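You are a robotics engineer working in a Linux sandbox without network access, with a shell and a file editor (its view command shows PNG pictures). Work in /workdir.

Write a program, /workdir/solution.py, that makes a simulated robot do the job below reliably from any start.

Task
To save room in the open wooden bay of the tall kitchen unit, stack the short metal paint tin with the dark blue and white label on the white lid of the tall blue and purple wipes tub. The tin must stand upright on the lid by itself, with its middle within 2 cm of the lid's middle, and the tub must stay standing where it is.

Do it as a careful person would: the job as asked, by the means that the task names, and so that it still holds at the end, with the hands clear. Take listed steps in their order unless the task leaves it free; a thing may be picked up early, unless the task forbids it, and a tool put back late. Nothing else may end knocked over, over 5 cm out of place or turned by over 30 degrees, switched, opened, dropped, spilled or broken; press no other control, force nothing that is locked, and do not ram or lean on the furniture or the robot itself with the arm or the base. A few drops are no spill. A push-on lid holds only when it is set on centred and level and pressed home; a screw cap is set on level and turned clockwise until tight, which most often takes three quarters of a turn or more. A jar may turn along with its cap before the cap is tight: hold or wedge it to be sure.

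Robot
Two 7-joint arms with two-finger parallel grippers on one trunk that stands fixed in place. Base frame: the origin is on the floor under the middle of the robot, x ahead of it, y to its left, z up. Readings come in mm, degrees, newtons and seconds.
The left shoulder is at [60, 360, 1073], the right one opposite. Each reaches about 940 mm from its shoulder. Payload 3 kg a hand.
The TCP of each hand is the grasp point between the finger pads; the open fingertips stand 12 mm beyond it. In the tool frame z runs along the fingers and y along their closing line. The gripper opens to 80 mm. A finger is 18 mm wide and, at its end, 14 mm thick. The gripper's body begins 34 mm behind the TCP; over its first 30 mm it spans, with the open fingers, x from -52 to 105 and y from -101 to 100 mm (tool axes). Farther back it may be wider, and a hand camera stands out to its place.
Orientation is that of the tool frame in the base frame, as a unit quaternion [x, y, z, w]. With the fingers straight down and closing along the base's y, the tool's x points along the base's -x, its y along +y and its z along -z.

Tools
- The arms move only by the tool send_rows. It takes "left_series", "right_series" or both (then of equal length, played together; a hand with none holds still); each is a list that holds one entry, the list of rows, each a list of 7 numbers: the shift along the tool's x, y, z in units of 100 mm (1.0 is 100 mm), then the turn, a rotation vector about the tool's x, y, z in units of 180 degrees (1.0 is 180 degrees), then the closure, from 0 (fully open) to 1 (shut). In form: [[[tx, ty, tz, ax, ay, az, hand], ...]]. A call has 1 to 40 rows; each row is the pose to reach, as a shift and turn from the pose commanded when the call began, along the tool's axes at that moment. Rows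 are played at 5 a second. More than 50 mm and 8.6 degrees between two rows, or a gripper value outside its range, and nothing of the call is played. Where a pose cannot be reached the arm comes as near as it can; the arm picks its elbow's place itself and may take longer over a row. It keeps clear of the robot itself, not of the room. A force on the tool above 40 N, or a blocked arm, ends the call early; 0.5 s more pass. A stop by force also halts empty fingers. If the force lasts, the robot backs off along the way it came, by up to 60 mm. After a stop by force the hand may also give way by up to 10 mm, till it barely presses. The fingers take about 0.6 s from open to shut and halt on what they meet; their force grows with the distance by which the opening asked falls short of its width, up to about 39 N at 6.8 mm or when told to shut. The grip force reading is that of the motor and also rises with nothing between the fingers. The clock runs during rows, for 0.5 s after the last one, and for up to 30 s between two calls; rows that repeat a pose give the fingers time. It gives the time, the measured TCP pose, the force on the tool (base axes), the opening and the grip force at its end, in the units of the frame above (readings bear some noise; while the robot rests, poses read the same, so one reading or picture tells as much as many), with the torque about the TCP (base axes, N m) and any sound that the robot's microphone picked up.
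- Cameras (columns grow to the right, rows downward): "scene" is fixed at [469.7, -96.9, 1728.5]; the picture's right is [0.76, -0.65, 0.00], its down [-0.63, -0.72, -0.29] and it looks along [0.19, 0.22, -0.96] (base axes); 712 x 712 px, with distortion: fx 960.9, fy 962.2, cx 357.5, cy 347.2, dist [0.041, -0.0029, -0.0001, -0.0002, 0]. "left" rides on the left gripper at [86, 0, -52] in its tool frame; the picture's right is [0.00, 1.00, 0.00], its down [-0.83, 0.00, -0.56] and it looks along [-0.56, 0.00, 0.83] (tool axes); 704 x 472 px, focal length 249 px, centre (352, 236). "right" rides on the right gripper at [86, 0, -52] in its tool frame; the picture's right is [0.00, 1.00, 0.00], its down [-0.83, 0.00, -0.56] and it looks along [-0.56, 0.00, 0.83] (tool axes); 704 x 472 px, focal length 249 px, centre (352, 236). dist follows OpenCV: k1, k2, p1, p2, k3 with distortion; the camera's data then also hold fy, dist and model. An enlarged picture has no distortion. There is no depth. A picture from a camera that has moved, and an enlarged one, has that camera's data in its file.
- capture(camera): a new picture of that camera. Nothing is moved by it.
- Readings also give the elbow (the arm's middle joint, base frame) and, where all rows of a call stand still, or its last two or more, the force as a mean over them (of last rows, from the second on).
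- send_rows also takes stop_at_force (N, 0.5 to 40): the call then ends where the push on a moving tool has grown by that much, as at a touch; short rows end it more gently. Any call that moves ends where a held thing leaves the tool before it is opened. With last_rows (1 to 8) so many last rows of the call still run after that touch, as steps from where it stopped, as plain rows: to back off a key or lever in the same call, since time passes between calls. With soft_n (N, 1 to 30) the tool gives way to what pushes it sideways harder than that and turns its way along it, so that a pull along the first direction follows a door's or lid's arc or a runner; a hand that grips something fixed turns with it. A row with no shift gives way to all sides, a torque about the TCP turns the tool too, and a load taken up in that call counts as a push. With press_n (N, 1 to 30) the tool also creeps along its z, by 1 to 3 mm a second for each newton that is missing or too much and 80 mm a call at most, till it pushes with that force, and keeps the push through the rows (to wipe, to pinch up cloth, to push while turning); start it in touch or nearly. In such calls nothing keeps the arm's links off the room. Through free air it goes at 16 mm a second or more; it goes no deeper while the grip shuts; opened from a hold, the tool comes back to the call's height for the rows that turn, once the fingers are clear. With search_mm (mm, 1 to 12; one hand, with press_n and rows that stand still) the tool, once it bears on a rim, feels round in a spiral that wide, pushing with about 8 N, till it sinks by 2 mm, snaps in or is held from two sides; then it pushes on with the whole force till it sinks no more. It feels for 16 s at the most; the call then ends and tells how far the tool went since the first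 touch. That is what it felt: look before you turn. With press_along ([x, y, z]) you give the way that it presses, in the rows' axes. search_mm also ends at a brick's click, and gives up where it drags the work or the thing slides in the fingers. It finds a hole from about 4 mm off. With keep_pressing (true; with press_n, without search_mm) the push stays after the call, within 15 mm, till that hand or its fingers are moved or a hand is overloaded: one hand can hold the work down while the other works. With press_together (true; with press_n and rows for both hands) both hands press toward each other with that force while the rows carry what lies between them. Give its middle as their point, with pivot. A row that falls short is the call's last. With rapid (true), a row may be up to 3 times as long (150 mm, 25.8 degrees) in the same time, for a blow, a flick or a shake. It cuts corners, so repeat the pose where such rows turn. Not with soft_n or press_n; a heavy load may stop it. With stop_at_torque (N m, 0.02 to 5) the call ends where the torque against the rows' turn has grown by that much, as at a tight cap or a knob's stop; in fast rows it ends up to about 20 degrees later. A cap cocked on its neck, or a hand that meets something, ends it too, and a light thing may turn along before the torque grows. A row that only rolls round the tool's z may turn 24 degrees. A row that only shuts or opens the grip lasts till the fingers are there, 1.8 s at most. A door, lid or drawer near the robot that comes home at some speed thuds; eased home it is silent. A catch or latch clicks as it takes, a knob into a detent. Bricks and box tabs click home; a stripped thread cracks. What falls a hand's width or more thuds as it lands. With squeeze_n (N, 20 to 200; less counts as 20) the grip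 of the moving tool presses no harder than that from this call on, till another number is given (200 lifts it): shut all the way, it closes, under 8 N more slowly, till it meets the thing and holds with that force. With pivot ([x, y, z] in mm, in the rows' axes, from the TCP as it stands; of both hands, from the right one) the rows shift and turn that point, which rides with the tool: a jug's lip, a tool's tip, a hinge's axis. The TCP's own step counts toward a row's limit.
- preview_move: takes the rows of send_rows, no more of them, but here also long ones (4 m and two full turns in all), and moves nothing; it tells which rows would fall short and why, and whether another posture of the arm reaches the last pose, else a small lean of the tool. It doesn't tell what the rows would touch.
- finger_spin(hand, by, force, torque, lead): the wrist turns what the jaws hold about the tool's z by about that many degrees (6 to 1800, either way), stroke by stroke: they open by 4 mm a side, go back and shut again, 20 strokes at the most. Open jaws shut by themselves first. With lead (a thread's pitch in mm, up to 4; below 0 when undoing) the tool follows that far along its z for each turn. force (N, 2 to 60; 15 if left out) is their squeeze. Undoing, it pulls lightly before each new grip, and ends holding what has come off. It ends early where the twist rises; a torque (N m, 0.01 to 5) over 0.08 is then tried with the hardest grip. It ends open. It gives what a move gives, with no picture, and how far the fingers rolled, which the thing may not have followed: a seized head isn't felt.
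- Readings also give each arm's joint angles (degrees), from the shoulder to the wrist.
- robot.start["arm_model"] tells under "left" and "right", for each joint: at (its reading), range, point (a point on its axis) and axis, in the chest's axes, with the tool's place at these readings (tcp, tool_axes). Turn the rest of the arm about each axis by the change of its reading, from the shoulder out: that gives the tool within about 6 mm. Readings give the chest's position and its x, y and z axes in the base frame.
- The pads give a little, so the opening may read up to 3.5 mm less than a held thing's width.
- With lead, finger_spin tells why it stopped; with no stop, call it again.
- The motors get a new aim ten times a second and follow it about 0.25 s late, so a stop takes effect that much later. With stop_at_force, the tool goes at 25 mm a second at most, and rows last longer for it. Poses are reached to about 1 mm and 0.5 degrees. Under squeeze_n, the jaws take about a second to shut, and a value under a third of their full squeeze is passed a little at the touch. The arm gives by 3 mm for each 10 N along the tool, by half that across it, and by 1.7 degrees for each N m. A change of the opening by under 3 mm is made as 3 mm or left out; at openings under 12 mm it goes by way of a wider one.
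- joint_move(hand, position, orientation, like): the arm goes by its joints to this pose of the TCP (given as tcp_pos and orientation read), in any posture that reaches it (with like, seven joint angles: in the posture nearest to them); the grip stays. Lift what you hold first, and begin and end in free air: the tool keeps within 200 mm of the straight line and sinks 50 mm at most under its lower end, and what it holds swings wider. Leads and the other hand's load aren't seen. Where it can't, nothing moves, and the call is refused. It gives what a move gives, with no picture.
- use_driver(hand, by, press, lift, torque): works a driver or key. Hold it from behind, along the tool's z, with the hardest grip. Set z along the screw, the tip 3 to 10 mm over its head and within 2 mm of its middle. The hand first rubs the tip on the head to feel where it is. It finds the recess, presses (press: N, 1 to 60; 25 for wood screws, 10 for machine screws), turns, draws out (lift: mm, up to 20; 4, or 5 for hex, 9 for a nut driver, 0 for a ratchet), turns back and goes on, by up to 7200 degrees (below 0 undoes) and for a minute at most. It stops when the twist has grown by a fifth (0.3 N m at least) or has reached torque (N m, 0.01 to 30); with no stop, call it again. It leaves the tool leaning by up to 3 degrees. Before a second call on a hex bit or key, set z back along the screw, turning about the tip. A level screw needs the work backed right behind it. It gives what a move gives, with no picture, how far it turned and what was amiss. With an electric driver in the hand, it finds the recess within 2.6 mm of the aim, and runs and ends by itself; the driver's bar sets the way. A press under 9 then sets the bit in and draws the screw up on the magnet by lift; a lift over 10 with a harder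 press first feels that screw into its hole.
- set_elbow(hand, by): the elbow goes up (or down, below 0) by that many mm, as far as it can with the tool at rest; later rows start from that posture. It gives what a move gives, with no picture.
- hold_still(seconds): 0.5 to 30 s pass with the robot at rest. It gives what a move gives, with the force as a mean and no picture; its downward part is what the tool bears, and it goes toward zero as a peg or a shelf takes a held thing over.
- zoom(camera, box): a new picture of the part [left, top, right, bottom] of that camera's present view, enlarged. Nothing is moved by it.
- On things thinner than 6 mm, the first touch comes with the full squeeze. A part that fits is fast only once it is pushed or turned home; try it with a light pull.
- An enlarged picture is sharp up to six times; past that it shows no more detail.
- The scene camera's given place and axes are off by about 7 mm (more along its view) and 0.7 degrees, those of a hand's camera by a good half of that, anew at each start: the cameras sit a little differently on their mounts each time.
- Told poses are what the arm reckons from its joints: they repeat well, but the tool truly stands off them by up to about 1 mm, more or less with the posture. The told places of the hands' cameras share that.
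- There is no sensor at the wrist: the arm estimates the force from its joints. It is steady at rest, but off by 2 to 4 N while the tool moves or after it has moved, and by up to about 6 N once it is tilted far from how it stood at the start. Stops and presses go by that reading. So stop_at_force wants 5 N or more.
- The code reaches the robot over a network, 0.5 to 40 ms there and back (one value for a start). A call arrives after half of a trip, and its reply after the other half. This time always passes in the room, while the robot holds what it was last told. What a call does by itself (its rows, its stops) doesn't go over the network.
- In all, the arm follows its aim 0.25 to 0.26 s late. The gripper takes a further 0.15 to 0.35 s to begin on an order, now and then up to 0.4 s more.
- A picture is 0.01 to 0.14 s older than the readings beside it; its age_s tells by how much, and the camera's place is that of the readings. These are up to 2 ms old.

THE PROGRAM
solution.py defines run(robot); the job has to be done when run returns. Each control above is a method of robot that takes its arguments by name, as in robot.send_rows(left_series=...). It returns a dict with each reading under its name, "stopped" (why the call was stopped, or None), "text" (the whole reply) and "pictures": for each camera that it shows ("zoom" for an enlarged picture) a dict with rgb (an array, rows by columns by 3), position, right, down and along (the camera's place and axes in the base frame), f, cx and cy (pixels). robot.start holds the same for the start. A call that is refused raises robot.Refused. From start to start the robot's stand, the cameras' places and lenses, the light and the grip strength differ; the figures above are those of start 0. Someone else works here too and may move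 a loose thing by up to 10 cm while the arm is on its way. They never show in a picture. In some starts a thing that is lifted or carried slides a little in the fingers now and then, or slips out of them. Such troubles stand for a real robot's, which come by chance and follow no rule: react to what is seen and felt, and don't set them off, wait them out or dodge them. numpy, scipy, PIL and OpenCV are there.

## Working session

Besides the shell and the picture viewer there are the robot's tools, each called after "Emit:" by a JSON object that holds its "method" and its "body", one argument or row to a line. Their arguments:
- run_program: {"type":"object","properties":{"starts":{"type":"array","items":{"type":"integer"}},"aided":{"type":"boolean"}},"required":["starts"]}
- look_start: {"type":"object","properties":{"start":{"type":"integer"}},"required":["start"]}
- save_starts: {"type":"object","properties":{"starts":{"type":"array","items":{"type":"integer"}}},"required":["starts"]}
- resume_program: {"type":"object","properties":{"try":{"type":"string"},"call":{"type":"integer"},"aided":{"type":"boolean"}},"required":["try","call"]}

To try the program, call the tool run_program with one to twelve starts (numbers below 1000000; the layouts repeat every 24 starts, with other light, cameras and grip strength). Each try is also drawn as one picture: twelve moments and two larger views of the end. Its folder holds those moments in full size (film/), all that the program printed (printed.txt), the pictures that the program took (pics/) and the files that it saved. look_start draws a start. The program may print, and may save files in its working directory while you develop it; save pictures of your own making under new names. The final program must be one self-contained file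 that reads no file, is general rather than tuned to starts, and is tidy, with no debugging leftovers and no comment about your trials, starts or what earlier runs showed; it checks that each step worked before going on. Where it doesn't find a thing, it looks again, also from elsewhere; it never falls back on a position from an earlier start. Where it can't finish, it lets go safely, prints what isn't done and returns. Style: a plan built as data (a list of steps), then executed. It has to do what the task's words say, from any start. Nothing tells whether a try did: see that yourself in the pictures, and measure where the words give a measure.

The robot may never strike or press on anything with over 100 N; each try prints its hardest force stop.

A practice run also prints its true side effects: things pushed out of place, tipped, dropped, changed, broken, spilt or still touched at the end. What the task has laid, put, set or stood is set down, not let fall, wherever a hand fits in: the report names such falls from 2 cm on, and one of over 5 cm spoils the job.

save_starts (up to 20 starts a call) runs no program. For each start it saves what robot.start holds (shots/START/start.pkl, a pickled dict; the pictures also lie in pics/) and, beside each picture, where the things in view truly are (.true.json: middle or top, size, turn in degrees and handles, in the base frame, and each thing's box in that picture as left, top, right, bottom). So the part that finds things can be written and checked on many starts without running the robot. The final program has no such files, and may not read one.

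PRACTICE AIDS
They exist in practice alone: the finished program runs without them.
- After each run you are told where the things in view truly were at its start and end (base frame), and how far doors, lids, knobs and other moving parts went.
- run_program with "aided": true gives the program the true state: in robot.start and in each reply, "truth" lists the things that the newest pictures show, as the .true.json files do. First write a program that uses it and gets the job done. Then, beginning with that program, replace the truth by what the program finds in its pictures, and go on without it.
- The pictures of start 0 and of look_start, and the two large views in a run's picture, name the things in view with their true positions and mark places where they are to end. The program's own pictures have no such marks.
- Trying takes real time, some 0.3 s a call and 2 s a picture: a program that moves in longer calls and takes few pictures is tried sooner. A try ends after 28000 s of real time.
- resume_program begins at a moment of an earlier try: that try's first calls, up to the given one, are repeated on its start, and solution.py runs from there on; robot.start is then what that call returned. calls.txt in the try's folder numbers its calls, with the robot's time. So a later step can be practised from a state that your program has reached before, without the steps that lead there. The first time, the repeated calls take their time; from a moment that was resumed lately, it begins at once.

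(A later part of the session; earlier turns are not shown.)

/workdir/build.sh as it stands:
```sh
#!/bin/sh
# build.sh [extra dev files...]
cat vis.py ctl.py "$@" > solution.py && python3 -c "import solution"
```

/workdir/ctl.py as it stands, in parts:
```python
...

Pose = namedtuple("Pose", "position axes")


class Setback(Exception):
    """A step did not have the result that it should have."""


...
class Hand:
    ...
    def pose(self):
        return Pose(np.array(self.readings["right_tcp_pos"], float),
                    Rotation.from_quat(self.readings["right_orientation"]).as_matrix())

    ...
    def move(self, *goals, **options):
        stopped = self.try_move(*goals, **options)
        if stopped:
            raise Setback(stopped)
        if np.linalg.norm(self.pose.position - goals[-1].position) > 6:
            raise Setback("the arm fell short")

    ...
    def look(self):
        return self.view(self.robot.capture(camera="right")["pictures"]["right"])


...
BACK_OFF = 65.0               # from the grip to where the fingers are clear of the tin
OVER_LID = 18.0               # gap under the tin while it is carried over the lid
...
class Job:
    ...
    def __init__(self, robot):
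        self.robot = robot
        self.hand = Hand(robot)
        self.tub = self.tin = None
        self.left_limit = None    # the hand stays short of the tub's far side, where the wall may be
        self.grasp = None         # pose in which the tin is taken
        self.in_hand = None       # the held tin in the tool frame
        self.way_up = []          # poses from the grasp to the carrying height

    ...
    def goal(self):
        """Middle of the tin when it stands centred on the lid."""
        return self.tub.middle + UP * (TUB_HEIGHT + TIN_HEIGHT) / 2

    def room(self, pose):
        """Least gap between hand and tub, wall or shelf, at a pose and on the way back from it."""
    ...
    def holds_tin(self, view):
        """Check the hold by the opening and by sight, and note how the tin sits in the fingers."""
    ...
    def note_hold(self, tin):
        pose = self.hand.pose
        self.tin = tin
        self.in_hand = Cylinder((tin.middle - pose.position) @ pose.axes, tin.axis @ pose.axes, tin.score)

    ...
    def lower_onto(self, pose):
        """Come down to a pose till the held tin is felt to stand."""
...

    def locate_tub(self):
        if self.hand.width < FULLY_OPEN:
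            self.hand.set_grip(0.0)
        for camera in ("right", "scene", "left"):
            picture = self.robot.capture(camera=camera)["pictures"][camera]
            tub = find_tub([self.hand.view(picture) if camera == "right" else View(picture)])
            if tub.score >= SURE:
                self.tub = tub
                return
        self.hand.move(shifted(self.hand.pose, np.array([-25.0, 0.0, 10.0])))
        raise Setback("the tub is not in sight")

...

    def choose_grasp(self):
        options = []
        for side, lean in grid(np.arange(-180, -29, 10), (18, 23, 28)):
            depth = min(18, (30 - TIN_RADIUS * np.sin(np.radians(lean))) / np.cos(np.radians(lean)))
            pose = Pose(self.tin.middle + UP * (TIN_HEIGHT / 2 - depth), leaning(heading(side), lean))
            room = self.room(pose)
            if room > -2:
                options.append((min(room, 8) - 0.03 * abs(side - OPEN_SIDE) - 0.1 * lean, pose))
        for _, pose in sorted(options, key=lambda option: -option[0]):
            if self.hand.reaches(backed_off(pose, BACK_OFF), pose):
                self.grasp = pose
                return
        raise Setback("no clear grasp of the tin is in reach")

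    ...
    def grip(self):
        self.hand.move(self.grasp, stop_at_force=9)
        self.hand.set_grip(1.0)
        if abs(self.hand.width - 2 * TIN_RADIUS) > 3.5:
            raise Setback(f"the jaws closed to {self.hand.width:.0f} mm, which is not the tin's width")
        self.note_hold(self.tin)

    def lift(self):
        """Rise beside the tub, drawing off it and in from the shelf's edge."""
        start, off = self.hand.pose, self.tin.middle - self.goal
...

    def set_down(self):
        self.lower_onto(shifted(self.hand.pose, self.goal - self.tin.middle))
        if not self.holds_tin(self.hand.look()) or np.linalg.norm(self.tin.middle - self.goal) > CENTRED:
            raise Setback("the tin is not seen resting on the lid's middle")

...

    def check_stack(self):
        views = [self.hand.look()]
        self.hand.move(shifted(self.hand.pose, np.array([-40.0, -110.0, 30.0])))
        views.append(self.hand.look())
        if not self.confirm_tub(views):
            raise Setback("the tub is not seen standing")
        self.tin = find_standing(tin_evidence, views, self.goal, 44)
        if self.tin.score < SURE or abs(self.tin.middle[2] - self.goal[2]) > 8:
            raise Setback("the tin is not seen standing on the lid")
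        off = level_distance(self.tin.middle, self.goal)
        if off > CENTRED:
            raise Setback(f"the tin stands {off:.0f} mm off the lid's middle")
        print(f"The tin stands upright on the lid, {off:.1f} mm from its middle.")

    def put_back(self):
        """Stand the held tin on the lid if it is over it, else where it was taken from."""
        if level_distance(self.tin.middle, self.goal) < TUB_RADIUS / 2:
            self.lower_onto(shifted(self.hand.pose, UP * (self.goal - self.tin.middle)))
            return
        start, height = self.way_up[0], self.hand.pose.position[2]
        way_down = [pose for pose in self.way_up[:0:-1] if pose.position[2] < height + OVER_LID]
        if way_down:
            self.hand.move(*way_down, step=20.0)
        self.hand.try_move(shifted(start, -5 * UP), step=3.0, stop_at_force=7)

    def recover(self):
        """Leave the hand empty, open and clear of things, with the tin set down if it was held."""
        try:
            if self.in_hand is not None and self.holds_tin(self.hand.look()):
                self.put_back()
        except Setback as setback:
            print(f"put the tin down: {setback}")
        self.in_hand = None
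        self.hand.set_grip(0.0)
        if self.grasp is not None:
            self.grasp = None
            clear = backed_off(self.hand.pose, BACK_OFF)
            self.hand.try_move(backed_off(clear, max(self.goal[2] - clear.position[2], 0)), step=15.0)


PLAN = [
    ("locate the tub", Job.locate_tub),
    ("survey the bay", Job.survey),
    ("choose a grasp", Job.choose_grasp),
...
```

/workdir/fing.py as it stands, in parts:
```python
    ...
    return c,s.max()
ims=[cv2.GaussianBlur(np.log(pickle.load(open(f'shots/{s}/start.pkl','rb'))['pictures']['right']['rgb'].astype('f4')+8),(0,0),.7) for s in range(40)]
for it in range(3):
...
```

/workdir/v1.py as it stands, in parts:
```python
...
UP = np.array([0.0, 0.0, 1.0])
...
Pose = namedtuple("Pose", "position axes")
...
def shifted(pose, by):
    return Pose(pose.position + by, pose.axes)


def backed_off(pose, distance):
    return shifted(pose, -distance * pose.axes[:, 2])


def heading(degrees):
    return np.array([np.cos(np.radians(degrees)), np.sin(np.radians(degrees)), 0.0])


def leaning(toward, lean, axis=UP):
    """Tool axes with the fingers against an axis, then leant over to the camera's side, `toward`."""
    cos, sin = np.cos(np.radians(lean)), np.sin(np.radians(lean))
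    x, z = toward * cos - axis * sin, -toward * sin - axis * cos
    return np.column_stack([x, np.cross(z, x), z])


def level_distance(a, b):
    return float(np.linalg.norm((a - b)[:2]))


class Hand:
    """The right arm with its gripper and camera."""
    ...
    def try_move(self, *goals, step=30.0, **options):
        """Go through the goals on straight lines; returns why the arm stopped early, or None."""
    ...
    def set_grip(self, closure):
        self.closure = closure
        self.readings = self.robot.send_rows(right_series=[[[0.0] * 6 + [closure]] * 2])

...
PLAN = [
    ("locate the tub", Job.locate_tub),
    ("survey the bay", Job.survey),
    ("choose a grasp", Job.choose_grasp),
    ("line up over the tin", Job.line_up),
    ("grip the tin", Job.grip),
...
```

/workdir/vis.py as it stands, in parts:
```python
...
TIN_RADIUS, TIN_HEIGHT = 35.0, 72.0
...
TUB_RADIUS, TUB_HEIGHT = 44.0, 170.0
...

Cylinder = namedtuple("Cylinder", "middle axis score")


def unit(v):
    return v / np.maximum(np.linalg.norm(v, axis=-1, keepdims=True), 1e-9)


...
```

View /workdir/start0/pics/000_scene.png

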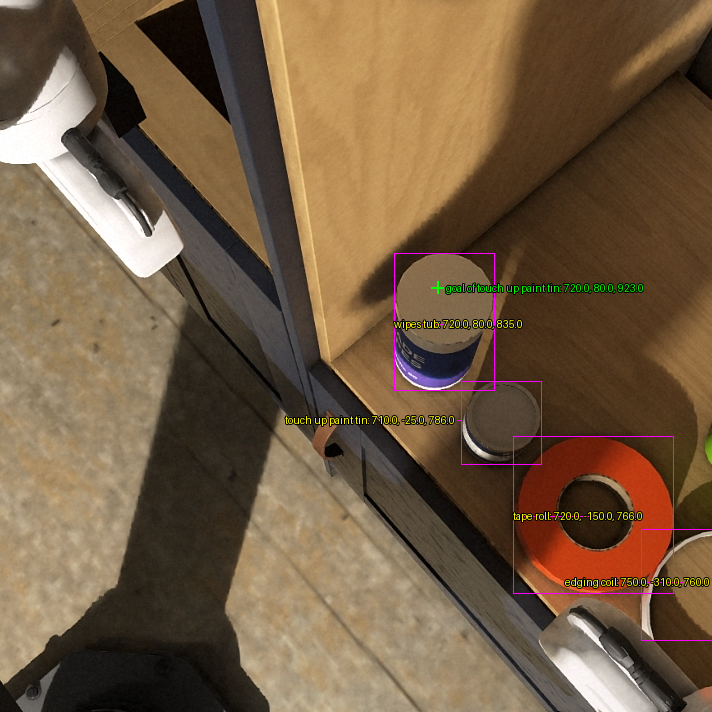

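```bash
cd /workdir
cat > pre_move.py <<'E'


def _true(P,k): return np.array([t['centre'] for n,t in P.T.items() if k in n][0],float)
def _displace(P):
    rng=np.random.default_rng(int(abs(P._r.start['right_tcp_pos'][0]*1000+P._r.start['left_tcp_pos'][1]*10)))
    h=Hand(P); h.readings=P.q; home=h.pose
    P.capture(camera='right')
    tin,tub=_true(P,'tin'),_true(P,'tub'); roll=tub+[0,-230,0]
    while True:
        d=np.append(rng.uniform(-100,100,2),0); g=tin+d
        if 25<np.linalg.norm(d)<=100 and level_distance(g,tub)>88 and level_distance(g,roll)>112 and g[0]>tub[0]-52 and g[1]<tub[1]-55: break
    turn=rng.uniform(-10,25)
    for k in range(4):
        tin=_true(P,'tin')
        a=Pose(tin+UP*18,leaning(heading(-90),20))
        h.try_move(backed_off(a,130),backed_off(a,50)); h.try_move(a,step=10); h.set_grip(1.0)
        b=Pose(g+UP*18,leaning(heading(-90+turn),20))
        mid=Pose(np.array([(a.position[0]+b.position[0])/2,tub[1]-103,a.position[2]+5]),a.axes)
        s=h.try_move(shifted(a,5*UP),mid,shifted(b,5*UP),b,step=10)
        h.set_grip(0.0); h.try_move(backed_off(h.pose,130),step=15); P.capture(camera='right')
        if level_distance(_true(P,'tin'),g)<8: break
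    h.try_move(home)
    print('moved by',d.round(),'turn',round(turn),'now',_true(P,'tin')-tub)
def _hook(name):
    i=[s[0] for s in PLAN].index(name); fn=PLAN[i][1]; done=[]
    def step(job):
        fn(job)
        if not getattr(job,'_done',0):
            job._done=1; _displace(job.robot); job.hand.readings=job.robot.q
    PLAN[i]=(name,step)
_hook('choose a grasp')
E
./build.sh dev_tail.py pre_move.py
```

```text
(no output)
```

Emit:
{"method": "run_program", "body": {
  "starts": [0,1,2,3,4,5,6,7],
  "aided": true
}}

```text
start 0: the program ran to its end; ended at 54 s after 42 calls; force stops 0; side effects: none; picture: runs/012_start0/film.png
truly, at the start (base frame, mm): touch up paint tin middle [710.0, -25.0, 786.0], turned 0.0 degrees; wipes tub middle [720.0, 80.0, 835.0], turned -110.0 degrees; tape roll middle [720.0, -150.0, 766.0], turned 0.0 degrees; edging coil middle [750.0, -310.0, 760.0], turned 0.0 degrees
truly, at the end (base frame, mm): touch up paint tin middle [721.0, 78.0, 956.0], turned -1.0 degrees; wipes tub middle [720.0, 80.0, 835.0], turned -110.0 degrees; tape roll middle [720.0, -150.0, 766.0], turned 0.0 degrees; mitre glue pot middle [880.0, -200.0, 792.0], turned 0.0 degrees; edging coil middle [750.0, -310.0, 760.0], turned 0.0 degrees
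truly, parts that move: oven base door turns from 0 (shut) to 105 (open) degrees: 0 at the start, 0 to 0 on the way, 0 at the end
moved by [80.  1.  0.] turn 0 now [  71. -104.  -49.]
line up over the tin: the tin is no longer where it was seen
The tin stands upright on the lid, 1.8 mm from its middle.

start 1: the program ran to its end; ended at 54 s after 44 calls; force stops 0; side effects: none; picture: runs/012_start1/film.png
truly, at the start (base frame, mm): touch up paint tin middle [660.0, -75.0, 786.0], turned 0.0 degrees; wipes tub middle [670.0, 30.0, 835.0], turned -110.0 degrees; tape roll middle [670.0, -200.0, 766.0], turned 0.0 degrees; edging coil middle [700.0, -360.0, 760.0], turned 0.0 degrees; mitre glue pot middle [830.0, -250.0, 792.0], turned 0.0 degrees
truly, at the end (base frame, mm): touch up paint tin middle [671.0, 30.0, 956.0], turned -2.0 degrees; wipes tub middle [670.0, 30.0, 835.0], turned -110.0 degrees; tape roll middle [670.0, -200.0, 766.0], turned 0.0 degrees; mitre glue pot middle [830.0, -250.0, 792.0], turned 0.0 degrees; edging coil middle [700.0, -360.0, 760.0], turned 0.0 degrees
truly, parts that move: oven base door turns from 0 (shut) to 105 (open) degrees: 0 at the start, 0 to 0 on the way, 0 at the end
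moved by [93. -5.  0.] turn -2 now [  82. -111.  -49.]
line up over the tin: the tin is no longer where it was seen
The tin stands upright on the lid, 0.4 mm from its middle.

start 2: the program ran to its end; ended at 53 s after 42 calls; force stops 0; side effects: none; picture: runs/012_start2/film.png
truly, at the start (base frame, mm): touch up paint tin middle [660.0, -25.0, 786.0], turned 0.0 degrees; wipes tub middle [670.0, 80.0, 835.0], turned -110.0 degrees; tape roll middle [670.0, -150.0, 766.0], turned 0.0 degrees; edging coil middle [700.0, -310.0, 760.0], turned 0.0 degrees
truly, at the end (base frame, mm): touch up paint tin middle [670.0, 81.0, 956.0], turned 5.0 degrees; wipes tub middle [670.0, 80.0, 835.0], turned -110.0 degrees; tape roll middle [670.0, -150.0, 766.0], turned 0.0 degrees; mitre glue pot middle [830.0, -200.0, 792.0], turned 0.0 degrees; edging coil middle [700.0, -310.0, 760.0], turned 0.0 degrees
truly, parts that move: oven base door turns from 0 (shut) to 105 (open) degrees: 0 at the start, 0 to 0 on the way, 0 at the end
moved by [-35.  -7.   0.] turn 5 now [ -44. -112.  -49.]
line up over the tin: the tin is no longer where it was seen
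The tin stands upright on the lid, 1.1 mm from its middle.

start 3: the program ran to its end; ended at 75 s after 57 calls; force stops 0; side effects: none; picture: runs/012_start3/film.png
truly, at the start (base frame, mm): touch up paint tin middle [710.0, -25.0, 786.0], turned 0.0 degrees; wipes tub middle [720.0, 80.0, 835.0], turned -110.0 degrees; tape roll middle [720.0, -150.0, 766.0], turned 0.0 degrees; edging coil middle [750.0, -310.0, 760.0], turned 0.0 degrees; mitre glue pot middle [880.0, -200.0, 792.0], turned 0.0 degrees
truly, at the end (base frame, mm): touch up paint tin middle [720.0, 80.0, 956.0], turned -9.0 degrees; wipes tub middle [720.0, 80.0, 835.0], turned -110.0 degrees; tape roll middle [720.0, -150.0, 766.0], turned 0.0 degrees; mitre glue pot middle [880.0, -200.0, 792.0], turned 0.0 degrees; edging coil middle [750.0, -310.0, 760.0], turned 0.0 degrees
truly, parts that move: oven base door turns from 0 (shut) to 105 (open) degrees: 0 at the start, 0 to 0 on the way, 0 at the end
moved by [-36. -11.   0.] turn -7 now [ -45. -115.  -49.]
line up over the tin: the tin is no longer where it was seen
lift the tin: stopped in row 6 (right hand): the held thing left the tool; the commanded pose is now the measured one
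The tin stands upright on the lid, 0.6 mm from its middle.

start 4: the program ran to its end; ended at 54 s after 42 calls; force stops 0; side effects: none; picture: runs/012_start4/film.png
truly, at the start (base frame, mm): touch up paint tin middle [660.0, -75.0, 786.0], turned 0.0 degrees; wipes tub middle [670.0, 30.0, 835.0], turned -110.0 degrees; edging coil middle [700.0, -360.0, 760.0], turned 0.0 degrees; tape roll middle [670.0, -200.0, 766.0], turned 0.0 degrees; mitre glue pot middle [830.0, -250.0, 792.0], turned 0.0 degrees
truly, at the end (base frame, mm): touch up paint tin middle [671.0, 30.0, 956.0], turned 3.0 degrees; wipes tub middle [670.0, 30.0, 835.0], turned -110.0 degrees; tape roll middle [670.0, -200.0, 766.0], turned 0.0 degrees; mitre glue pot middle [830.0, -250.0, 792.0], turned 0.0 degrees; edging coil middle [700.0, -360.0, 760.0], turned 0.0 degrees
truly, parts that move: oven base door turns from 0 (shut) to 105 (open) degrees: 0 at the start, 0 to 0 on the way, 0 at the end
moved by [61. 26.  0.] turn 23 now [ 51. -79. -49.]
line up over the tin: the tin is no longer where it was seen
The tin stands upright on the lid, 1.4 mm from its middle.

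start 5: the program ran to its end; ended at 54 s after 42 calls; force stops 0; side effects: none; picture: runs/012_start5/film.png
truly, at the start (base frame, mm): touch up paint tin middle [660.0, -25.0, 786.0], turned 0.0 degrees; wipes tub middle [670.0, 80.0, 835.0], turned -110.0 degrees; tape roll middle [670.0, -150.0, 766.0], turned 0.0 degrees; edging coil middle [700.0, -310.0, 760.0], turned 0.0 degrees; mitre glue pot middle [830.0, -200.0, 792.0], turned 0.0 degrees
truly, at the end (base frame, mm): touch up paint tin middle [672.0, 81.0, 956.0], turned 2.0 degrees; wipes tub middle [670.0, 80.0, 835.0], turned -110.0 degrees; tape roll middle [670.0, -150.0, 766.0], turned 0.0 degrees; mitre glue pot middle [830.0, -200.0, 792.0], turned 0.0 degrees; edging coil middle [700.0, -310.0, 760.0], turned 0.0 degrees
truly, parts that move: oven base door turns from 0 (shut) to 105 (open) degrees: 0 at the start, 0 to 0 on the way, 0 at the end
moved by [81.  5.  0.] turn 2 now [  72. -100.  -49.]
line up over the tin: the tin is no longer where it was seen
The tin stands upright on the lid, 1.7 mm from its middle.

start 6: the program ran to its end; ended at 56 s after 42 calls; force stops 0; side effects: none; picture: runs/012_start6/film.png
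truly, at the start (base frame, mm): touch up paint tin middle [710.0, -25.0, 786.0], turned 0.0 degrees; wipes tub middle [720.0, 80.0, 835.0], turned -110.0 degrees; edging coil middle [750.0, -310.0, 760.0], turned 0.0 degrees; tape roll middle [720.0, -150.0, 766.0], turned 0.0 degrees; mitre glue pot middle [880.0, -200.0, 792.0], turned 0.0 degrees
truly, at the end (base frame, mm): touch up paint tin middle [721.0, 80.0, 956.0], turned 15.0 degrees; wipes tub middle [720.0, 80.0, 835.0], turned -110.0 degrees; tape roll middle [720.0, -150.0, 766.0], turned 0.0 degrees; mitre glue pot middle [880.0, -200.0, 792.0], turned 0.0 degrees; edging coil middle [750.0, -310.0, 760.0], turned 0.0 degrees
truly, parts that move: oven base door turns from 0 (shut) to 105 (open) degrees: 0 at the start, 0 to 0 on the way, 0 at the end
moved by [94. -2.  0.] turn 17 now [  78. -108.  -49.]
line up over the tin: the tin is no longer where it was seen
The tin stands upright on the lid, 1.0 mm from its middle.

start 7: the program ran to its end; ended at 53 s after 42 calls; force stops 0; side effects: none; picture: runs/012_start7/film.png
truly, at the start (base frame, mm): touch up paint tin middle [660.0, -75.0, 786.0], turned 0.0 degrees; wipes tub middle [670.0, 30.0, 835.0], turned -110.0 degrees; tape roll middle [670.0, -200.0, 766.0], turned 0.0 degrees; edging coil middle [700.0, -360.0, 760.0], turned 0.0 degrees
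truly, at the end (base frame, mm): touch up paint tin middle [672.0, 31.0, 956.0], turned -1.0 degrees; wipes tub middle [670.0, 30.0, 835.0], turned -110.0 degrees; tape roll middle [670.0, -200.0, 766.0], turned 0.0 degrees; mitre glue pot middle [830.0, -250.0, 792.0], turned 0.0 degrees; edging coil middle [700.0, -360.0, 760.0], turned 0.0 degrees
truly, parts that move: oven base door turns from 0 (shut) to 105 (open) degrees: 0 at the start, 0 to 0 on the way, 0 at the end
moved by [ 68. -23.   0.] turn -1 now [  59. -128.  -49.]
line up over the tin: the tin is no longer where it was seen
The tin stands upright on the lid, 1.0 mm from its middle.
```

```bash
cd /workdir; cp vis.py vis_v1.py; cp ctl.py ctl_v1.py
python3 - <<'E'
import re
v=open('vis.py').read()
head='''"""Stack the short paint tin on the lid of the tall wipes tub, using the right arm.

Tin and tub are measured by fitting cylinder models with their label bands to pictures of the
hand camera, whose mount is calibrated on the fingertips. The steps are listed in PLAN; each
checks its own result, and a setback leads to freeing the hand and looking at the bay anew.
"""
'''
v=head+v
v=v.replace('''Cylinder = namedtuple("Cylinder", "middle axis score")

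''','''Cylinder = namedtuple("Cylinder", "middle axis score")
Pose = namedtuple("Pose", "position axes")


# ---------------------------------------------------------------- seeing
''')
open('vis.py','w').write(v)
c=open('ctl.py').read()
c=c.replace('''Pose = namedtuple("Pose", "position axes")


class Setback''','class Setback')
docs={'locate_tub':'Get a first fix on the tub from whichever camera sees it.',
'survey':'Measure tub and tin from two viewpoints, and from two others if one is not found.',
'choose_grasp':'Pick the reachable grasp from above that leaves the hand the most room.',
'line_up':'Hover over the tin and correct the grasp by a close look.',
'grip':'Close on the tin, and check by the opening that it is the tin.',
'set_down':'Lower the tin till the lid bears it, and look before letting go.',
'let_go':'Open the jaws and back off along the fingers.',
'check_stack':'Draw clear and measure the free-standing stack from two viewpoints.'}
for k,d in docs.items():
    assert f'    def {k}(self):\n' in c
    c=c.replace(f'    def {k}(self):\n',f'    def {k}(self):\n        """{d}"""\n')
a=c.index('    def put_back(self):'); b=c.index('PLAN = [')
c=c[:a]+'''    def put_back(self):
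        """Retrace the lift and stand the held tin where it was taken from."""
        here, start = self.hand.pose, self.way_up[0]
        way = [pose for pose in self.way_up[:0:-1] if pose.position[2] < here.position[2] + 2 * OVER_LID]
        if way:
            rise = max(way[0].position[2] - here.position[2], 0)
            if level_distance(self.tin.middle, self.goal) < TUB_RADIUS + TIN_RADIUS:
                rise = max(rise, self.goal[2] + OVER_LID - self.tin.middle[2])
            level = shifted(here, rise * UP)
            self.hand.move(level, shifted(way[0], UP * (level.position - way[0].position)), *way, step=20.0)
        foot = (start.position + start.axes @ self.in_hand.middle)[2] - TIN_HEIGHT / 2
        self.lower_onto(shifted(start, (self.taken_from - foot) * UP))

    def recover(self):
        """Leave the hand empty, open and clear of things, with the tin set down if it was held."""
        try:
            if self.in_hand is not None and self.holds_tin(self.hand.look()):
                self.put_back()
        except (Setback, self.robot.Refused) as setback:
            print(f"put the tin back: {setback}")
        self.in_hand = None
        self.hand.set_grip(0.0)
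        if self.grasp is not None:
            self.grasp = None
            clear = backed_off(self.hand.pose, BACK_OFF)
            self.hand.try_move(backed_off(clear, max(self.goal[2] - clear.position[2], 0)), step=15.0)


'''+c[b:]
c=c.replace('''        self.way_up = []          # poses''','''        self.taken_from = None    # height of what the tin stood on
        self.way_up = []          # poses''')
c=c.replace('''        self.note_hold(self.tin)

    def lift''','''        self.note_hold(self.tin)
        self.taken_from = self.tin.middle[2] - TIN_HEIGHT / 2

    def lift''')
open('ctl.py','w').write(c)
E
cat > pre_fault.py <<'E'


def _true(P,k): return np.array([t['centre'] for n,t in P.T.items() if k in n][0],float)
import json as _js
_STARTS=_STARTS_
def _mode(job):
    x=job.robot._r.start['right_tcp_pos']
    return min(_STARTS,key=lambda s:np.linalg.norm(np.subtract(_STARTS[s],x)))
def _hook(name,before,after):
    i=[s[0] for s in PLAN].index(name); fn=PLAN[i][1]
    def step(job):
        first=name not in job.__dict__.setdefault('_seen',set())
        if first and before: before(job,_mode(job))
        fn(job); job._seen.add(name)
        if first and after: after(job,_mode(job))
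    PLAN[i]=(name,step)
def _fail(modes):
    def f(job,m):
        if m in modes: raise Setback('INJECTED')
    return f
def _offset(job,m):
    d={3:(22,0,0),4:(-15,-18,0),5:(0,-28,0)}.get(m)
    if d:
        p=job.hand.pose; job.hand.move(shifted(p,6*UP),shifted(p,6*UP+d),shifted(p,1*UP+d),step=8)
_hook('lift the tin',None,_fail([0]))
_hook('carry it over the lid',None,_fail([1]))
_hook('set it down on the lid',None,_fail([2]))
_hook('let go',_offset,None)
E
cat > mkpre.py <<'E'
import pickle,os,sys
S={int(s):list(pickle.load(open(f'shots/{s}/start.pkl','rb'))['right_tcp_pos']) for s in os.listdir('shots')}
open('dbg/pre.py','w').write(open(sys.argv[1]).read().replace('_STARTS_',repr(S)))
print(sorted(S))
E
python3 mkpre.py pre_fault.py; ./build.sh dev_tail.py dbg/pre.py
```

```text
[0, 1, 2, 3, 4, 5, 6, 7, 8, 9, 10, 11, 12, 13, 14, 15, 16, 17, 18, 19, 20, 21, 22, 23, 24, 25, 26, 27, 28, 29, 30, 31, 32, 33, 34, 35, 36, 37, 38, 39]
```

Emit:
{"method": "run_program", "body": {
  "starts": [0,1,2,3,4,5],
  "aided": true
}}

```text
start 0: the program ran to its end; ended at 59 s after 41 calls; force stops 0; side effects: none; picture: runs/013_start0/film.png
truly, at the start (base frame, mm): touch up paint tin middle [710.0, -25.0, 786.0], turned 0.0 degrees; wipes tub middle [720.0, 80.0, 835.0], turned -110.0 degrees; tape roll middle [720.0, -150.0, 766.0], turned 0.0 degrees; edging coil middle [750.0, -310.0, 760.0], turned 0.0 degrees
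truly, at the end (base frame, mm): touch up paint tin middle [720.0, 79.0, 956.0], turned 0.0 degrees; wipes tub middle [720.0, 80.0, 835.0], turned -110.0 degrees; tape roll middle [720.0, -150.0, 766.0], turned 0.0 degrees; mitre glue pot middle [880.0, -200.0, 792.0], turned 0.0 degrees; edging coil middle [750.0, -310.0, 760.0], turned 0.0 degrees
truly, parts that move: oven base door turns from 0 (shut) to 105 (open) degrees: 0 at the start, 0 to 0 on the way, 0 at the end
lift the tin: INJECTED
The tin stands upright on the lid, 0.6 mm from its middle.

start 1: the program ran to its end; ended at 98 s after 73 calls; force stops 0; side effects: none; picture: runs/013_start1/film.png
truly, at the start (base frame, mm): touch up paint tin middle [660.0, -75.0, 786.0], turned 0.0 degrees; wipes tub middle [670.0, 30.0, 835.0], turned -110.0 degrees; tape roll middle [670.0, -200.0, 766.0], turned 0.0 degrees; edging coil middle [700.0, -360.0, 760.0], turned 0.0 degrees; mitre glue pot middle [830.0, -250.0, 792.0], turned 0.0 degrees
truly, at the end (base frame, mm): touch up paint tin middle [671.0, 31.0, 956.0], turned -1.0 degrees; wipes tub middle [670.0, 30.0, 835.0], turned -110.0 degrees; tape roll middle [670.0, -200.0, 766.0], turned 0.0 degrees; mitre glue pot middle [830.0, -250.0, 792.0], turned 0.0 degrees; edging coil middle [700.0, -360.0, 760.0], turned 0.0 degrees
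truly, parts that move: oven base door turns from 0 (shut) to 105 (open) degrees: 0 at the start, 0 to 0 on the way, 0 at the end
lift the tin: stopped in row 8 (right hand): the held thing left the tool; the commanded pose is now the measured one
carry it over the lid: INJECTED
lift the tin: stopped in row 5 (right hand): the held thing left the tool; the commanded pose is now the measured one
The tin stands upright on the lid, 0.6 mm from its middle.

start 2: the program ran to its end; ended at 66 s after 45 calls; force stops 0; side effects: none; picture: runs/013_start2/film.png
truly, at the start (base frame, mm): touch up paint tin middle [660.0, -25.0, 786.0], turned 0.0 degrees; wipes tub middle [670.0, 80.0, 835.0], turned -110.0 degrees; tape roll middle [670.0, -150.0, 766.0], turned 0.0 degrees; edging coil middle [700.0, -310.0, 760.0], turned 0.0 degrees
truly, at the end (base frame, mm): touch up paint tin middle [670.0, 80.0, 956.0], turned 0.0 degrees; wipes tub middle [670.0, 80.0, 835.0], turned -110.0 degrees; tape roll middle [670.0, -150.0, 766.0], turned 0.0 degrees; mitre glue pot middle [830.0, -200.0, 792.0], turned 0.0 degrees; edging coil middle [700.0, -310.0, 760.0], turned 0.0 degrees
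truly, parts that move: oven base door turns from 0 (shut) to 105 (open) degrees: 0 at the start, 0 to 0 on the way, 0 at the end
set it down on the lid: INJECTED
The tin stands upright on the lid, 0.7 mm from its middle.

start 3: the program ran to its end; ended at 79 s after 63 calls; force stops 0; side effects: none; picture: runs/013_start3/film.png
truly, at the start (base frame, mm): touch up paint tin middle [710.0, -25.0, 786.0], turned 0.0 degrees; wipes tub middle [720.0, 80.0, 835.0], turned -110.0 degrees; tape roll middle [720.0, -150.0, 766.0], turned 0.0 degrees; edging coil middle [750.0, -310.0, 760.0], turned 0.0 degrees; mitre glue pot middle [880.0, -200.0, 792.0], turned 0.0 degrees
truly, at the end (base frame, mm): touch up paint tin middle [720.0, 79.0, 956.0], turned -1.0 degrees; wipes tub middle [720.0, 80.0, 835.0], turned -110.0 degrees; tape roll middle [720.0, -150.0, 766.0], turned 0.0 degrees; mitre glue pot middle [880.0, -200.0, 792.0], turned 0.0 degrees; edging coil middle [750.0, -310.0, 760.0], turned 0.0 degrees
truly, parts that move: oven base door turns from 0 (shut) to 105 (open) degrees: 0 at the start, 0 to 0 on the way, 0 at the end
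lift the tin: stopped in row 5 (right hand): the held thing left the tool; the commanded pose is now the measured one
draw back and check the stack: the tin stands 22 mm off the lid's middle
The tin stands upright on the lid, 0.4 mm from its middle.

start 4: the program ran to its end; ended at 56 s after 48 calls; force stops 0; side effects: none; picture: runs/013_start4/film.png
truly, at the start (base frame, mm): touch up paint tin middle [660.0, -75.0, 786.0], turned 0.0 degrees; wipes tub middle [670.0, 30.0, 835.0], turned -110.0 degrees; edging coil middle [700.0, -360.0, 760.0], turned 0.0 degrees; tape roll middle [670.0, -200.0, 766.0], turned 0.0 degrees; mitre glue pot middle [830.0, -250.0, 792.0], turned 0.0 degrees
truly, at the end (base frame, mm): touch up paint tin middle [671.0, 30.0, 956.0], turned 0.0 degrees; wipes tub middle [670.0, 30.0, 835.0], turned -110.0 degrees; tape roll middle [670.0, -200.0, 766.0], turned 0.0 degrees; mitre glue pot middle [830.0, -250.0, 792.0], turned 0.0 degrees; edging coil middle [700.0, -360.0, 760.0], turned 0.0 degrees
truly, parts that move: oven base door turns from 0 (shut) to 105 (open) degrees: 0 at the start, 0 to 0 on the way, 0 at the end
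draw back and check the stack: the tin stands 23 mm off the lid's middle
The tin stands upright on the lid, 0.7 mm from its middle.

start 5: the program ran to its end; ended at 56 s after 48 calls; force stops 0; side effects: none; picture: runs/013_start5/film.png
truly, at the start (base frame, mm): touch up paint tin middle [660.0, -25.0, 786.0], turned 0.0 degrees; wipes tub middle [670.0, 80.0, 835.0], turned -110.0 degrees; tape roll middle [670.0, -150.0, 766.0], turned 0.0 degrees; edging coil middle [700.0, -310.0, 760.0], turned 0.0 degrees; mitre glue pot middle [830.0, -200.0, 792.0], turned 0.0 degrees
truly, at the end (base frame, mm): touch up paint tin middle [672.0, 83.0, 956.0], turned -1.0 degrees; wipes tub middle [670.0, 80.0, 835.0], turned -110.0 degrees; tape roll middle [670.0, -150.0, 766.0], turned 0.0 degrees; mitre glue pot middle [830.0, -200.0, 792.0], turned 0.0 degrees; edging coil middle [700.0, -310.0, 760.0], turned 0.0 degrees
truly, parts that move: oven base door turns from 0 (shut) to 105 (open) degrees: 0 at the start, 0 to 0 on the way, 0 at the end
draw back and check the stack: the tin stands 29 mm off the lid's middle
The tin stands upright on the lid, 1.5 mm from its middle.
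```

```bash
cd /workdir; ./build.sh; cp solution.py v2.py; grep -c "_Proxy\|INJECTED" solution.py
```

```text
0
```

Emit:
{"method": "run_program", "body": {
  "starts": [124,125,126,127,128,129,130,131,132,133,134,135]
}}

```text
start 124: the program ran to its end; ended at 49 s after 38 calls; force stops 0; side effects: none; picture: runs/014_start124/film.png
truly, at the start (base frame, mm): touch up paint tin middle [660.0, -75.0, 786.0], turned 0.0 degrees; wipes tub middle [670.0, 30.0, 835.0], turned -110.0 degrees; tape roll middle [670.0, -200.0, 766.0], turned 0.0 degrees; edging coil middle [700.0, -360.0, 760.0], turned 0.0 degrees
truly, at the end (base frame, mm): touch up paint tin middle [670.0, 29.0, 956.0], turned 0.0 degrees; wipes tub middle [670.0, 30.0, 835.0], turned -110.0 degrees; tape roll middle [670.0, -200.0, 766.0], turned 0.0 degrees; mitre glue pot middle [830.0, -250.0, 792.0], turned 0.0 degrees; edging coil middle [700.0, -360.0, 760.0], turned 0.0 degrees
truly, parts that move: oven base door turns from 0 (shut) to 105 (open) degrees: 0 at the start, 0 to 0 on the way, 0 at the end
lift the tin: stopped in row 5 (right hand): the held thing left the tool; the commanded pose is now the measured one
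The tin stands upright on the lid, 0.4 mm from its middle.

start 125: the program ran to its end; ended at 28 s after 23 calls; force stops 0; side effects: none; picture: runs/014_start125/film.png
truly, at the start (base frame, mm): touch up paint tin middle [660.0, -25.0, 786.0], turned 0.0 degrees; wipes tub middle [670.0, 80.0, 835.0], turned -110.0 degrees; tape roll middle [670.0, -150.0, 766.0], turned 0.0 degrees; edging coil middle [700.0, -310.0, 760.0], turned 0.0 degrees; mitre glue pot middle [830.0, -200.0, 792.0], turned 0.0 degrees
truly, at the end (base frame, mm): touch up paint tin middle [671.0, 82.0, 956.0], turned 0.0 degrees; wipes tub middle [670.0, 80.0, 835.0], turned -110.0 degrees; tape roll middle [670.0, -150.0, 766.0], turned 0.0 degrees; mitre glue pot middle [830.0, -200.0, 792.0], turned 0.0 degrees; edging coil middle [700.0, -310.0, 760.0], turned 0.0 degrees
truly, parts that move: oven base door turns from 0 (shut) to 105 (open) degrees: 0 at the start, 0 to 0 on the way, 0 at the end
The tin stands upright on the lid, 0.5 mm from its middle.

start 126: the program ran to its end; ended at 29 s after 23 calls; force stops 0; side effects: none; picture: runs/014_start126/film.png
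truly, at the start (base frame, mm): touch up paint tin middle [710.0, -25.0, 786.0], turned 0.0 degrees; wipes tub middle [720.0, 80.0, 835.0], turned -110.0 degrees; tape roll middle [720.0, -150.0, 766.0], turned 0.0 degrees; edging coil middle [750.0, -310.0, 760.0], turned 0.0 degrees; mitre glue pot middle [880.0, -200.0, 792.0], turned 0.0 degrees
truly, at the end (base frame, mm): touch up paint tin middle [721.0, 82.0, 956.0], turned 0.0 degrees; wipes tub middle [720.0, 80.0, 835.0], turned -110.0 degrees; tape roll middle [720.0, -150.0, 766.0], turned 0.0 degrees; mitre glue pot middle [880.0, -200.0, 792.0], turned 0.0 degrees; edging coil middle [750.0, -310.0, 760.0], turned 0.0 degrees
truly, parts that move: oven base door turns from 0 (shut) to 105 (open) degrees: 0 at the start, 0 to 0 on the way, 0 at the end
The tin stands upright on the lid, 1.3 mm from its middle.

start 127: the program ran to its end; ended at 29 s after 23 calls; force stops 0; side effects: none; picture: runs/014_start127/film.png
truly, at the start (base frame, mm): touch up paint tin middle [660.0, -75.0, 786.0], turned 0.0 degrees; wipes tub middle [670.0, 30.0, 835.0], turned -110.0 degrees; tape roll middle [670.0, -200.0, 766.0], turned 0.0 degrees; edging coil middle [700.0, -360.0, 760.0], turned 0.0 degrees; mitre glue pot middle [830.0, -250.0, 792.0], turned 0.0 degrees
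truly, at the end (base frame, mm): touch up paint tin middle [670.0, 31.0, 956.0], turned -1.0 degrees; wipes tub middle [670.0, 30.0, 835.0], turned -110.0 degrees; tape roll middle [670.0, -200.0, 766.0], turned 0.0 degrees; edging coil middle [700.0, -360.0, 760.0], turned 0.0 degrees
truly, parts that move: oven base door turns from 0 (shut) to 105 (open) degrees: 0 at the start, 0 to 0 on the way, 0 at the end
The tin stands upright on the lid, 0.3 mm from its middle.

start 128: the program ran to its end; ended at 49 s after 38 calls; force stops 0; side effects: none; picture: runs/014_start128/film.png
truly, at the start (base frame, mm): touch up paint tin middle [660.0, -25.0, 786.0], turned 0.0 degrees; wipes tub middle [670.0, 80.0, 835.0], turned -110.0 degrees; tape roll middle [670.0, -150.0, 766.0], turned 0.0 degrees; edging coil middle [700.0, -310.0, 760.0], turned 0.0 degrees; mitre glue pot middle [830.0, -200.0, 792.0], turned 0.0 degrees
truly, at the end (base frame, mm): touch up paint tin middle [671.0, 80.0, 956.0], turned 0.0 degrees; wipes tub middle [670.0, 80.0, 835.0], turned -110.0 degrees; tape roll middle [670.0, -150.0, 766.0], turned 0.0 degrees; mitre glue pot middle [830.0, -200.0, 792.0], turned 0.0 degrees; edging coil middle [700.0, -310.0, 760.0], turned 0.0 degrees
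truly, parts that move: oven base door turns from 0 (shut) to 105 (open) degrees: 0 at the start, 0 to 0 on the way, 0 at the end
lift the tin: stopped in row 5 (right hand): the held thing left the tool; the commanded pose is now the measured one
The tin stands upright on the lid, 0.9 mm from its middle.

start 129: the program ran to its end; ended at 29 s after 23 calls; force stops 0; side effects: none; picture: runs/014_start129/film.png
truly, at the start (base frame, mm): touch up paint tin middle [710.0, -25.0, 786.0], turned 0.0 degrees; wipes tub middle [720.0, 80.0, 835.0], turned -110.0 degrees; tape roll middle [720.0, -150.0, 766.0], turned 0.0 degrees; edging coil middle [750.0, -310.0, 760.0], turned 0.0 degrees
truly, at the end (base frame, mm): touch up paint tin middle [721.0, 81.0, 956.0], turned 0.0 degrees; wipes tub middle [720.0, 80.0, 835.0], turned -110.0 degrees; tape roll middle [720.0, -150.0, 766.0], turned 0.0 degrees; mitre glue pot middle [880.0, -200.0, 792.0], turned 0.0 degrees; edging coil middle [750.0, -310.0, 760.0], turned 0.0 degrees
truly, parts that move: oven base door turns from 0 (shut) to 105 (open) degrees: 0 at the start, 0 to 0 on the way, 0 at the end
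The tin stands upright on the lid, 0.6 mm from its middle.

start 130: the program ran to its end; ended at 31 s after 23 calls; force stops 0; side effects: none; picture: runs/014_start130/film.png
truly, at the start (base frame, mm): touch up paint tin middle [660.0, -75.0, 786.0], turned 0.0 degrees; wipes tub middle [670.0, 30.0, 835.0], turned -110.0 degrees; tape roll middle [670.0, -200.0, 766.0], turned 0.0 degrees
truly, at the end (base frame, mm): touch up paint tin middle [670.0, 31.0, 956.0], turned 0.0 degrees; wipes tub middle [670.0, 30.0, 835.0], turned -110.0 degrees; tape roll middle [670.0, -200.0, 766.0], turned 0.0 degrees; mitre glue pot middle [830.0, -250.0, 792.0], turned 0.0 degrees; edging coil middle [700.0, -360.0, 760.0], turned 0.0 degrees
truly, parts that move: oven base door turns from 0 (shut) to 105 (open) degrees: 0 at the start, 0 to 0 on the way, 0 at the end
The tin stands upright on the lid, 1.0 mm from its middle.

start 131: the program ran to its end; ended at 68 s after 53 calls; force stops 0; side effects: none; picture: runs/014_start131/film.png
truly, at the start (base frame, mm): touch up paint tin middle [660.0, -25.0, 786.0], turned 0.0 degrees; wipes tub middle [670.0, 80.0, 835.0], turned -110.0 degrees; tape roll middle [670.0, -150.0, 766.0], turned 0.0 degrees
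truly, at the end (base frame, mm): touch up paint tin middle [672.0, 81.0, 956.0], turned -1.0 degrees; wipes tub middle [670.0, 80.0, 835.0], turned -110.0 degrees; tape roll middle [670.0, -150.0, 766.0], turned 0.0 degrees; mitre glue pot middle [830.0, -200.0, 792.0], turned 0.0 degrees; edging coil middle [700.0, -310.0, 760.0], turned 0.0 degrees
truly, parts that move: oven base door turns from 0 (shut) to 105 (open) degrees: 0 at the start, 0 to 0 on the way, 0 at the end
lift the tin: stopped in row 6 (right hand): the held thing left the tool; the commanded pose is now the measured one
lift the tin: stopped in row 6 (right hand): the held thing left the tool; the commanded pose is now the measured one
The tin stands upright on the lid, 0.9 mm from its middle.

start 132: the program ran to its end; ended at 84 s after 68 calls; force stops 0; side effects: none; picture: runs/014_start132/film.png
truly, at the start (base frame, mm): touch up paint tin middle [710.0, -25.0, 786.0], turned 0.0 degrees; wipes tub middle [720.0, 80.0, 835.0], turned -110.0 degrees; tape roll middle [720.0, -150.0, 766.0], turned 0.0 degrees; edging coil middle [750.0, -310.0, 760.0], turned 0.0 degrees; mitre glue pot middle [880.0, -200.0, 792.0], turned 0.0 degrees
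truly, at the end (base frame, mm): touch up paint tin middle [721.0, 81.0, 956.0], turned -1.0 degrees; wipes tub middle [720.0, 80.0, 835.0], turned -110.0 degrees; tape roll middle [720.0, -150.0, 766.0], turned 0.0 degrees; mitre glue pot middle [880.0, -200.0, 792.0], turned 0.0 degrees; edging coil middle [750.0, -310.0, 760.0], turned 0.0 degrees
truly, parts that move: oven base door turns from 0 (shut) to 105 (open) degrees: 0 at the start, 0 to 0 on the way, 0 at the end
lift the tin: stopped in row 6 (right hand): the held thing left the tool; the commanded pose is now the measured one
lift the tin: stopped in row 5 (right hand): the held thing left the tool; the commanded pose is now the measured one
lift the tin: stopped in row 4 (right hand): the held thing left the tool; the commanded pose is now the measured one
The tin stands upright on the lid, 1.3 mm from its middle.

start 133: the program ran to its end; ended at 49 s after 38 calls; force stops 0; side effects: none; picture: runs/014_start133/film.png
truly, at the start (base frame, mm): touch up paint tin middle [660.0, -75.0, 786.0], turned 0.0 degrees; wipes tub middle [670.0, 30.0, 835.0], turned -110.0 degrees; tape roll middle [670.0, -200.0, 766.0], turned 0.0 degrees
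truly, at the end (base frame, mm): touch up paint tin middle [671.0, 31.0, 956.0], turned 0.0 degrees; wipes tub middle [670.0, 30.0, 835.0], turned -110.0 degrees; tape roll middle [670.0, -200.0, 766.0], turned 0.0 degrees; edging coil middle [700.0, -360.0, 760.0], turned 0.0 degrees
truly, parts that move: oven base door turns from 0 (shut) to 105 (open) degrees: 0 at the start, 0 to 0 on the way, 0 at the end
lift the tin: stopped in row 7 (right hand): the held thing left the tool; the commanded pose is now the measured one
The tin stands upright on the lid, 0.3 mm from its middle.

start 134: the program ran to its end; ended at 30 s after 23 calls; force stops 0; side effects: none; picture: runs/014_start134/film.png
truly, at the start (base frame, mm): touch up paint tin middle [660.0, -25.0, 786.0], turned 0.0 degrees; wipes tub middle [670.0, 80.0, 835.0], turned -110.0 degrees; edging coil middle [700.0, -310.0, 760.0], turned 0.0 degrees; tape roll middle [670.0, -150.0, 766.0], turned 0.0 degrees; mitre glue pot middle [830.0, -200.0, 792.0], turned 0.0 degrees
truly, at the end (base frame, mm): touch up paint tin middle [670.0, 82.0, 956.0], turned 0.0 degrees; wipes tub middle [670.0, 80.0, 835.0], turned -110.0 degrees; tape roll middle [670.0, -150.0, 766.0], turned 0.0 degrees; mitre glue pot middle [830.0, -200.0, 792.0], turned 0.0 degrees; edging coil middle [700.0, -310.0, 760.0], turned 0.0 degrees
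truly, parts that move: oven base door turns from 0 (shut) to 105 (open) degrees: 0 at the start, 0 to 0 on the way, 0 at the end
The tin stands upright on the lid, 1.1 mm from its middle.

start 135: the program ran to its end; ended at 29 s after 23 calls; force stops 0; side effects: none; picture: runs/014_start135/film.png
truly, at the start (base frame, mm): touch up paint tin middle [660.0, -25.0, 786.0], turned 0.0 degrees; wipes tub middle [670.0, 80.0, 835.0], turned -110.0 degrees; tape roll middle [670.0, -150.0, 766.0], turned 0.0 degrees; edging coil middle [700.0, -310.0, 760.0], turned 0.0 degrees; mitre glue pot middle [830.0, -200.0, 792.0], turned 0.0 degrees
truly, at the end (base frame, mm): touch up paint tin middle [670.0, 81.0, 956.0], turned 1.0 degrees; wipes tub middle [670.0, 80.0, 835.0], turned -110.0 degrees; tape roll middle [670.0, -150.0, 766.0], turned 0.0 degrees; mitre glue pot middle [830.0, -200.0, 792.0], turned 0.0 degrees; edging coil middle [700.0, -310.0, 760.0], turned 0.0 degrees
truly, parts that move: oven base door turns from 0 (shut) to 105 (open) degrees: 0 at the start, 0 to 0 on the way, 0 at the end
The tin stands upright on the lid, 1.4 mm from its middle.
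```

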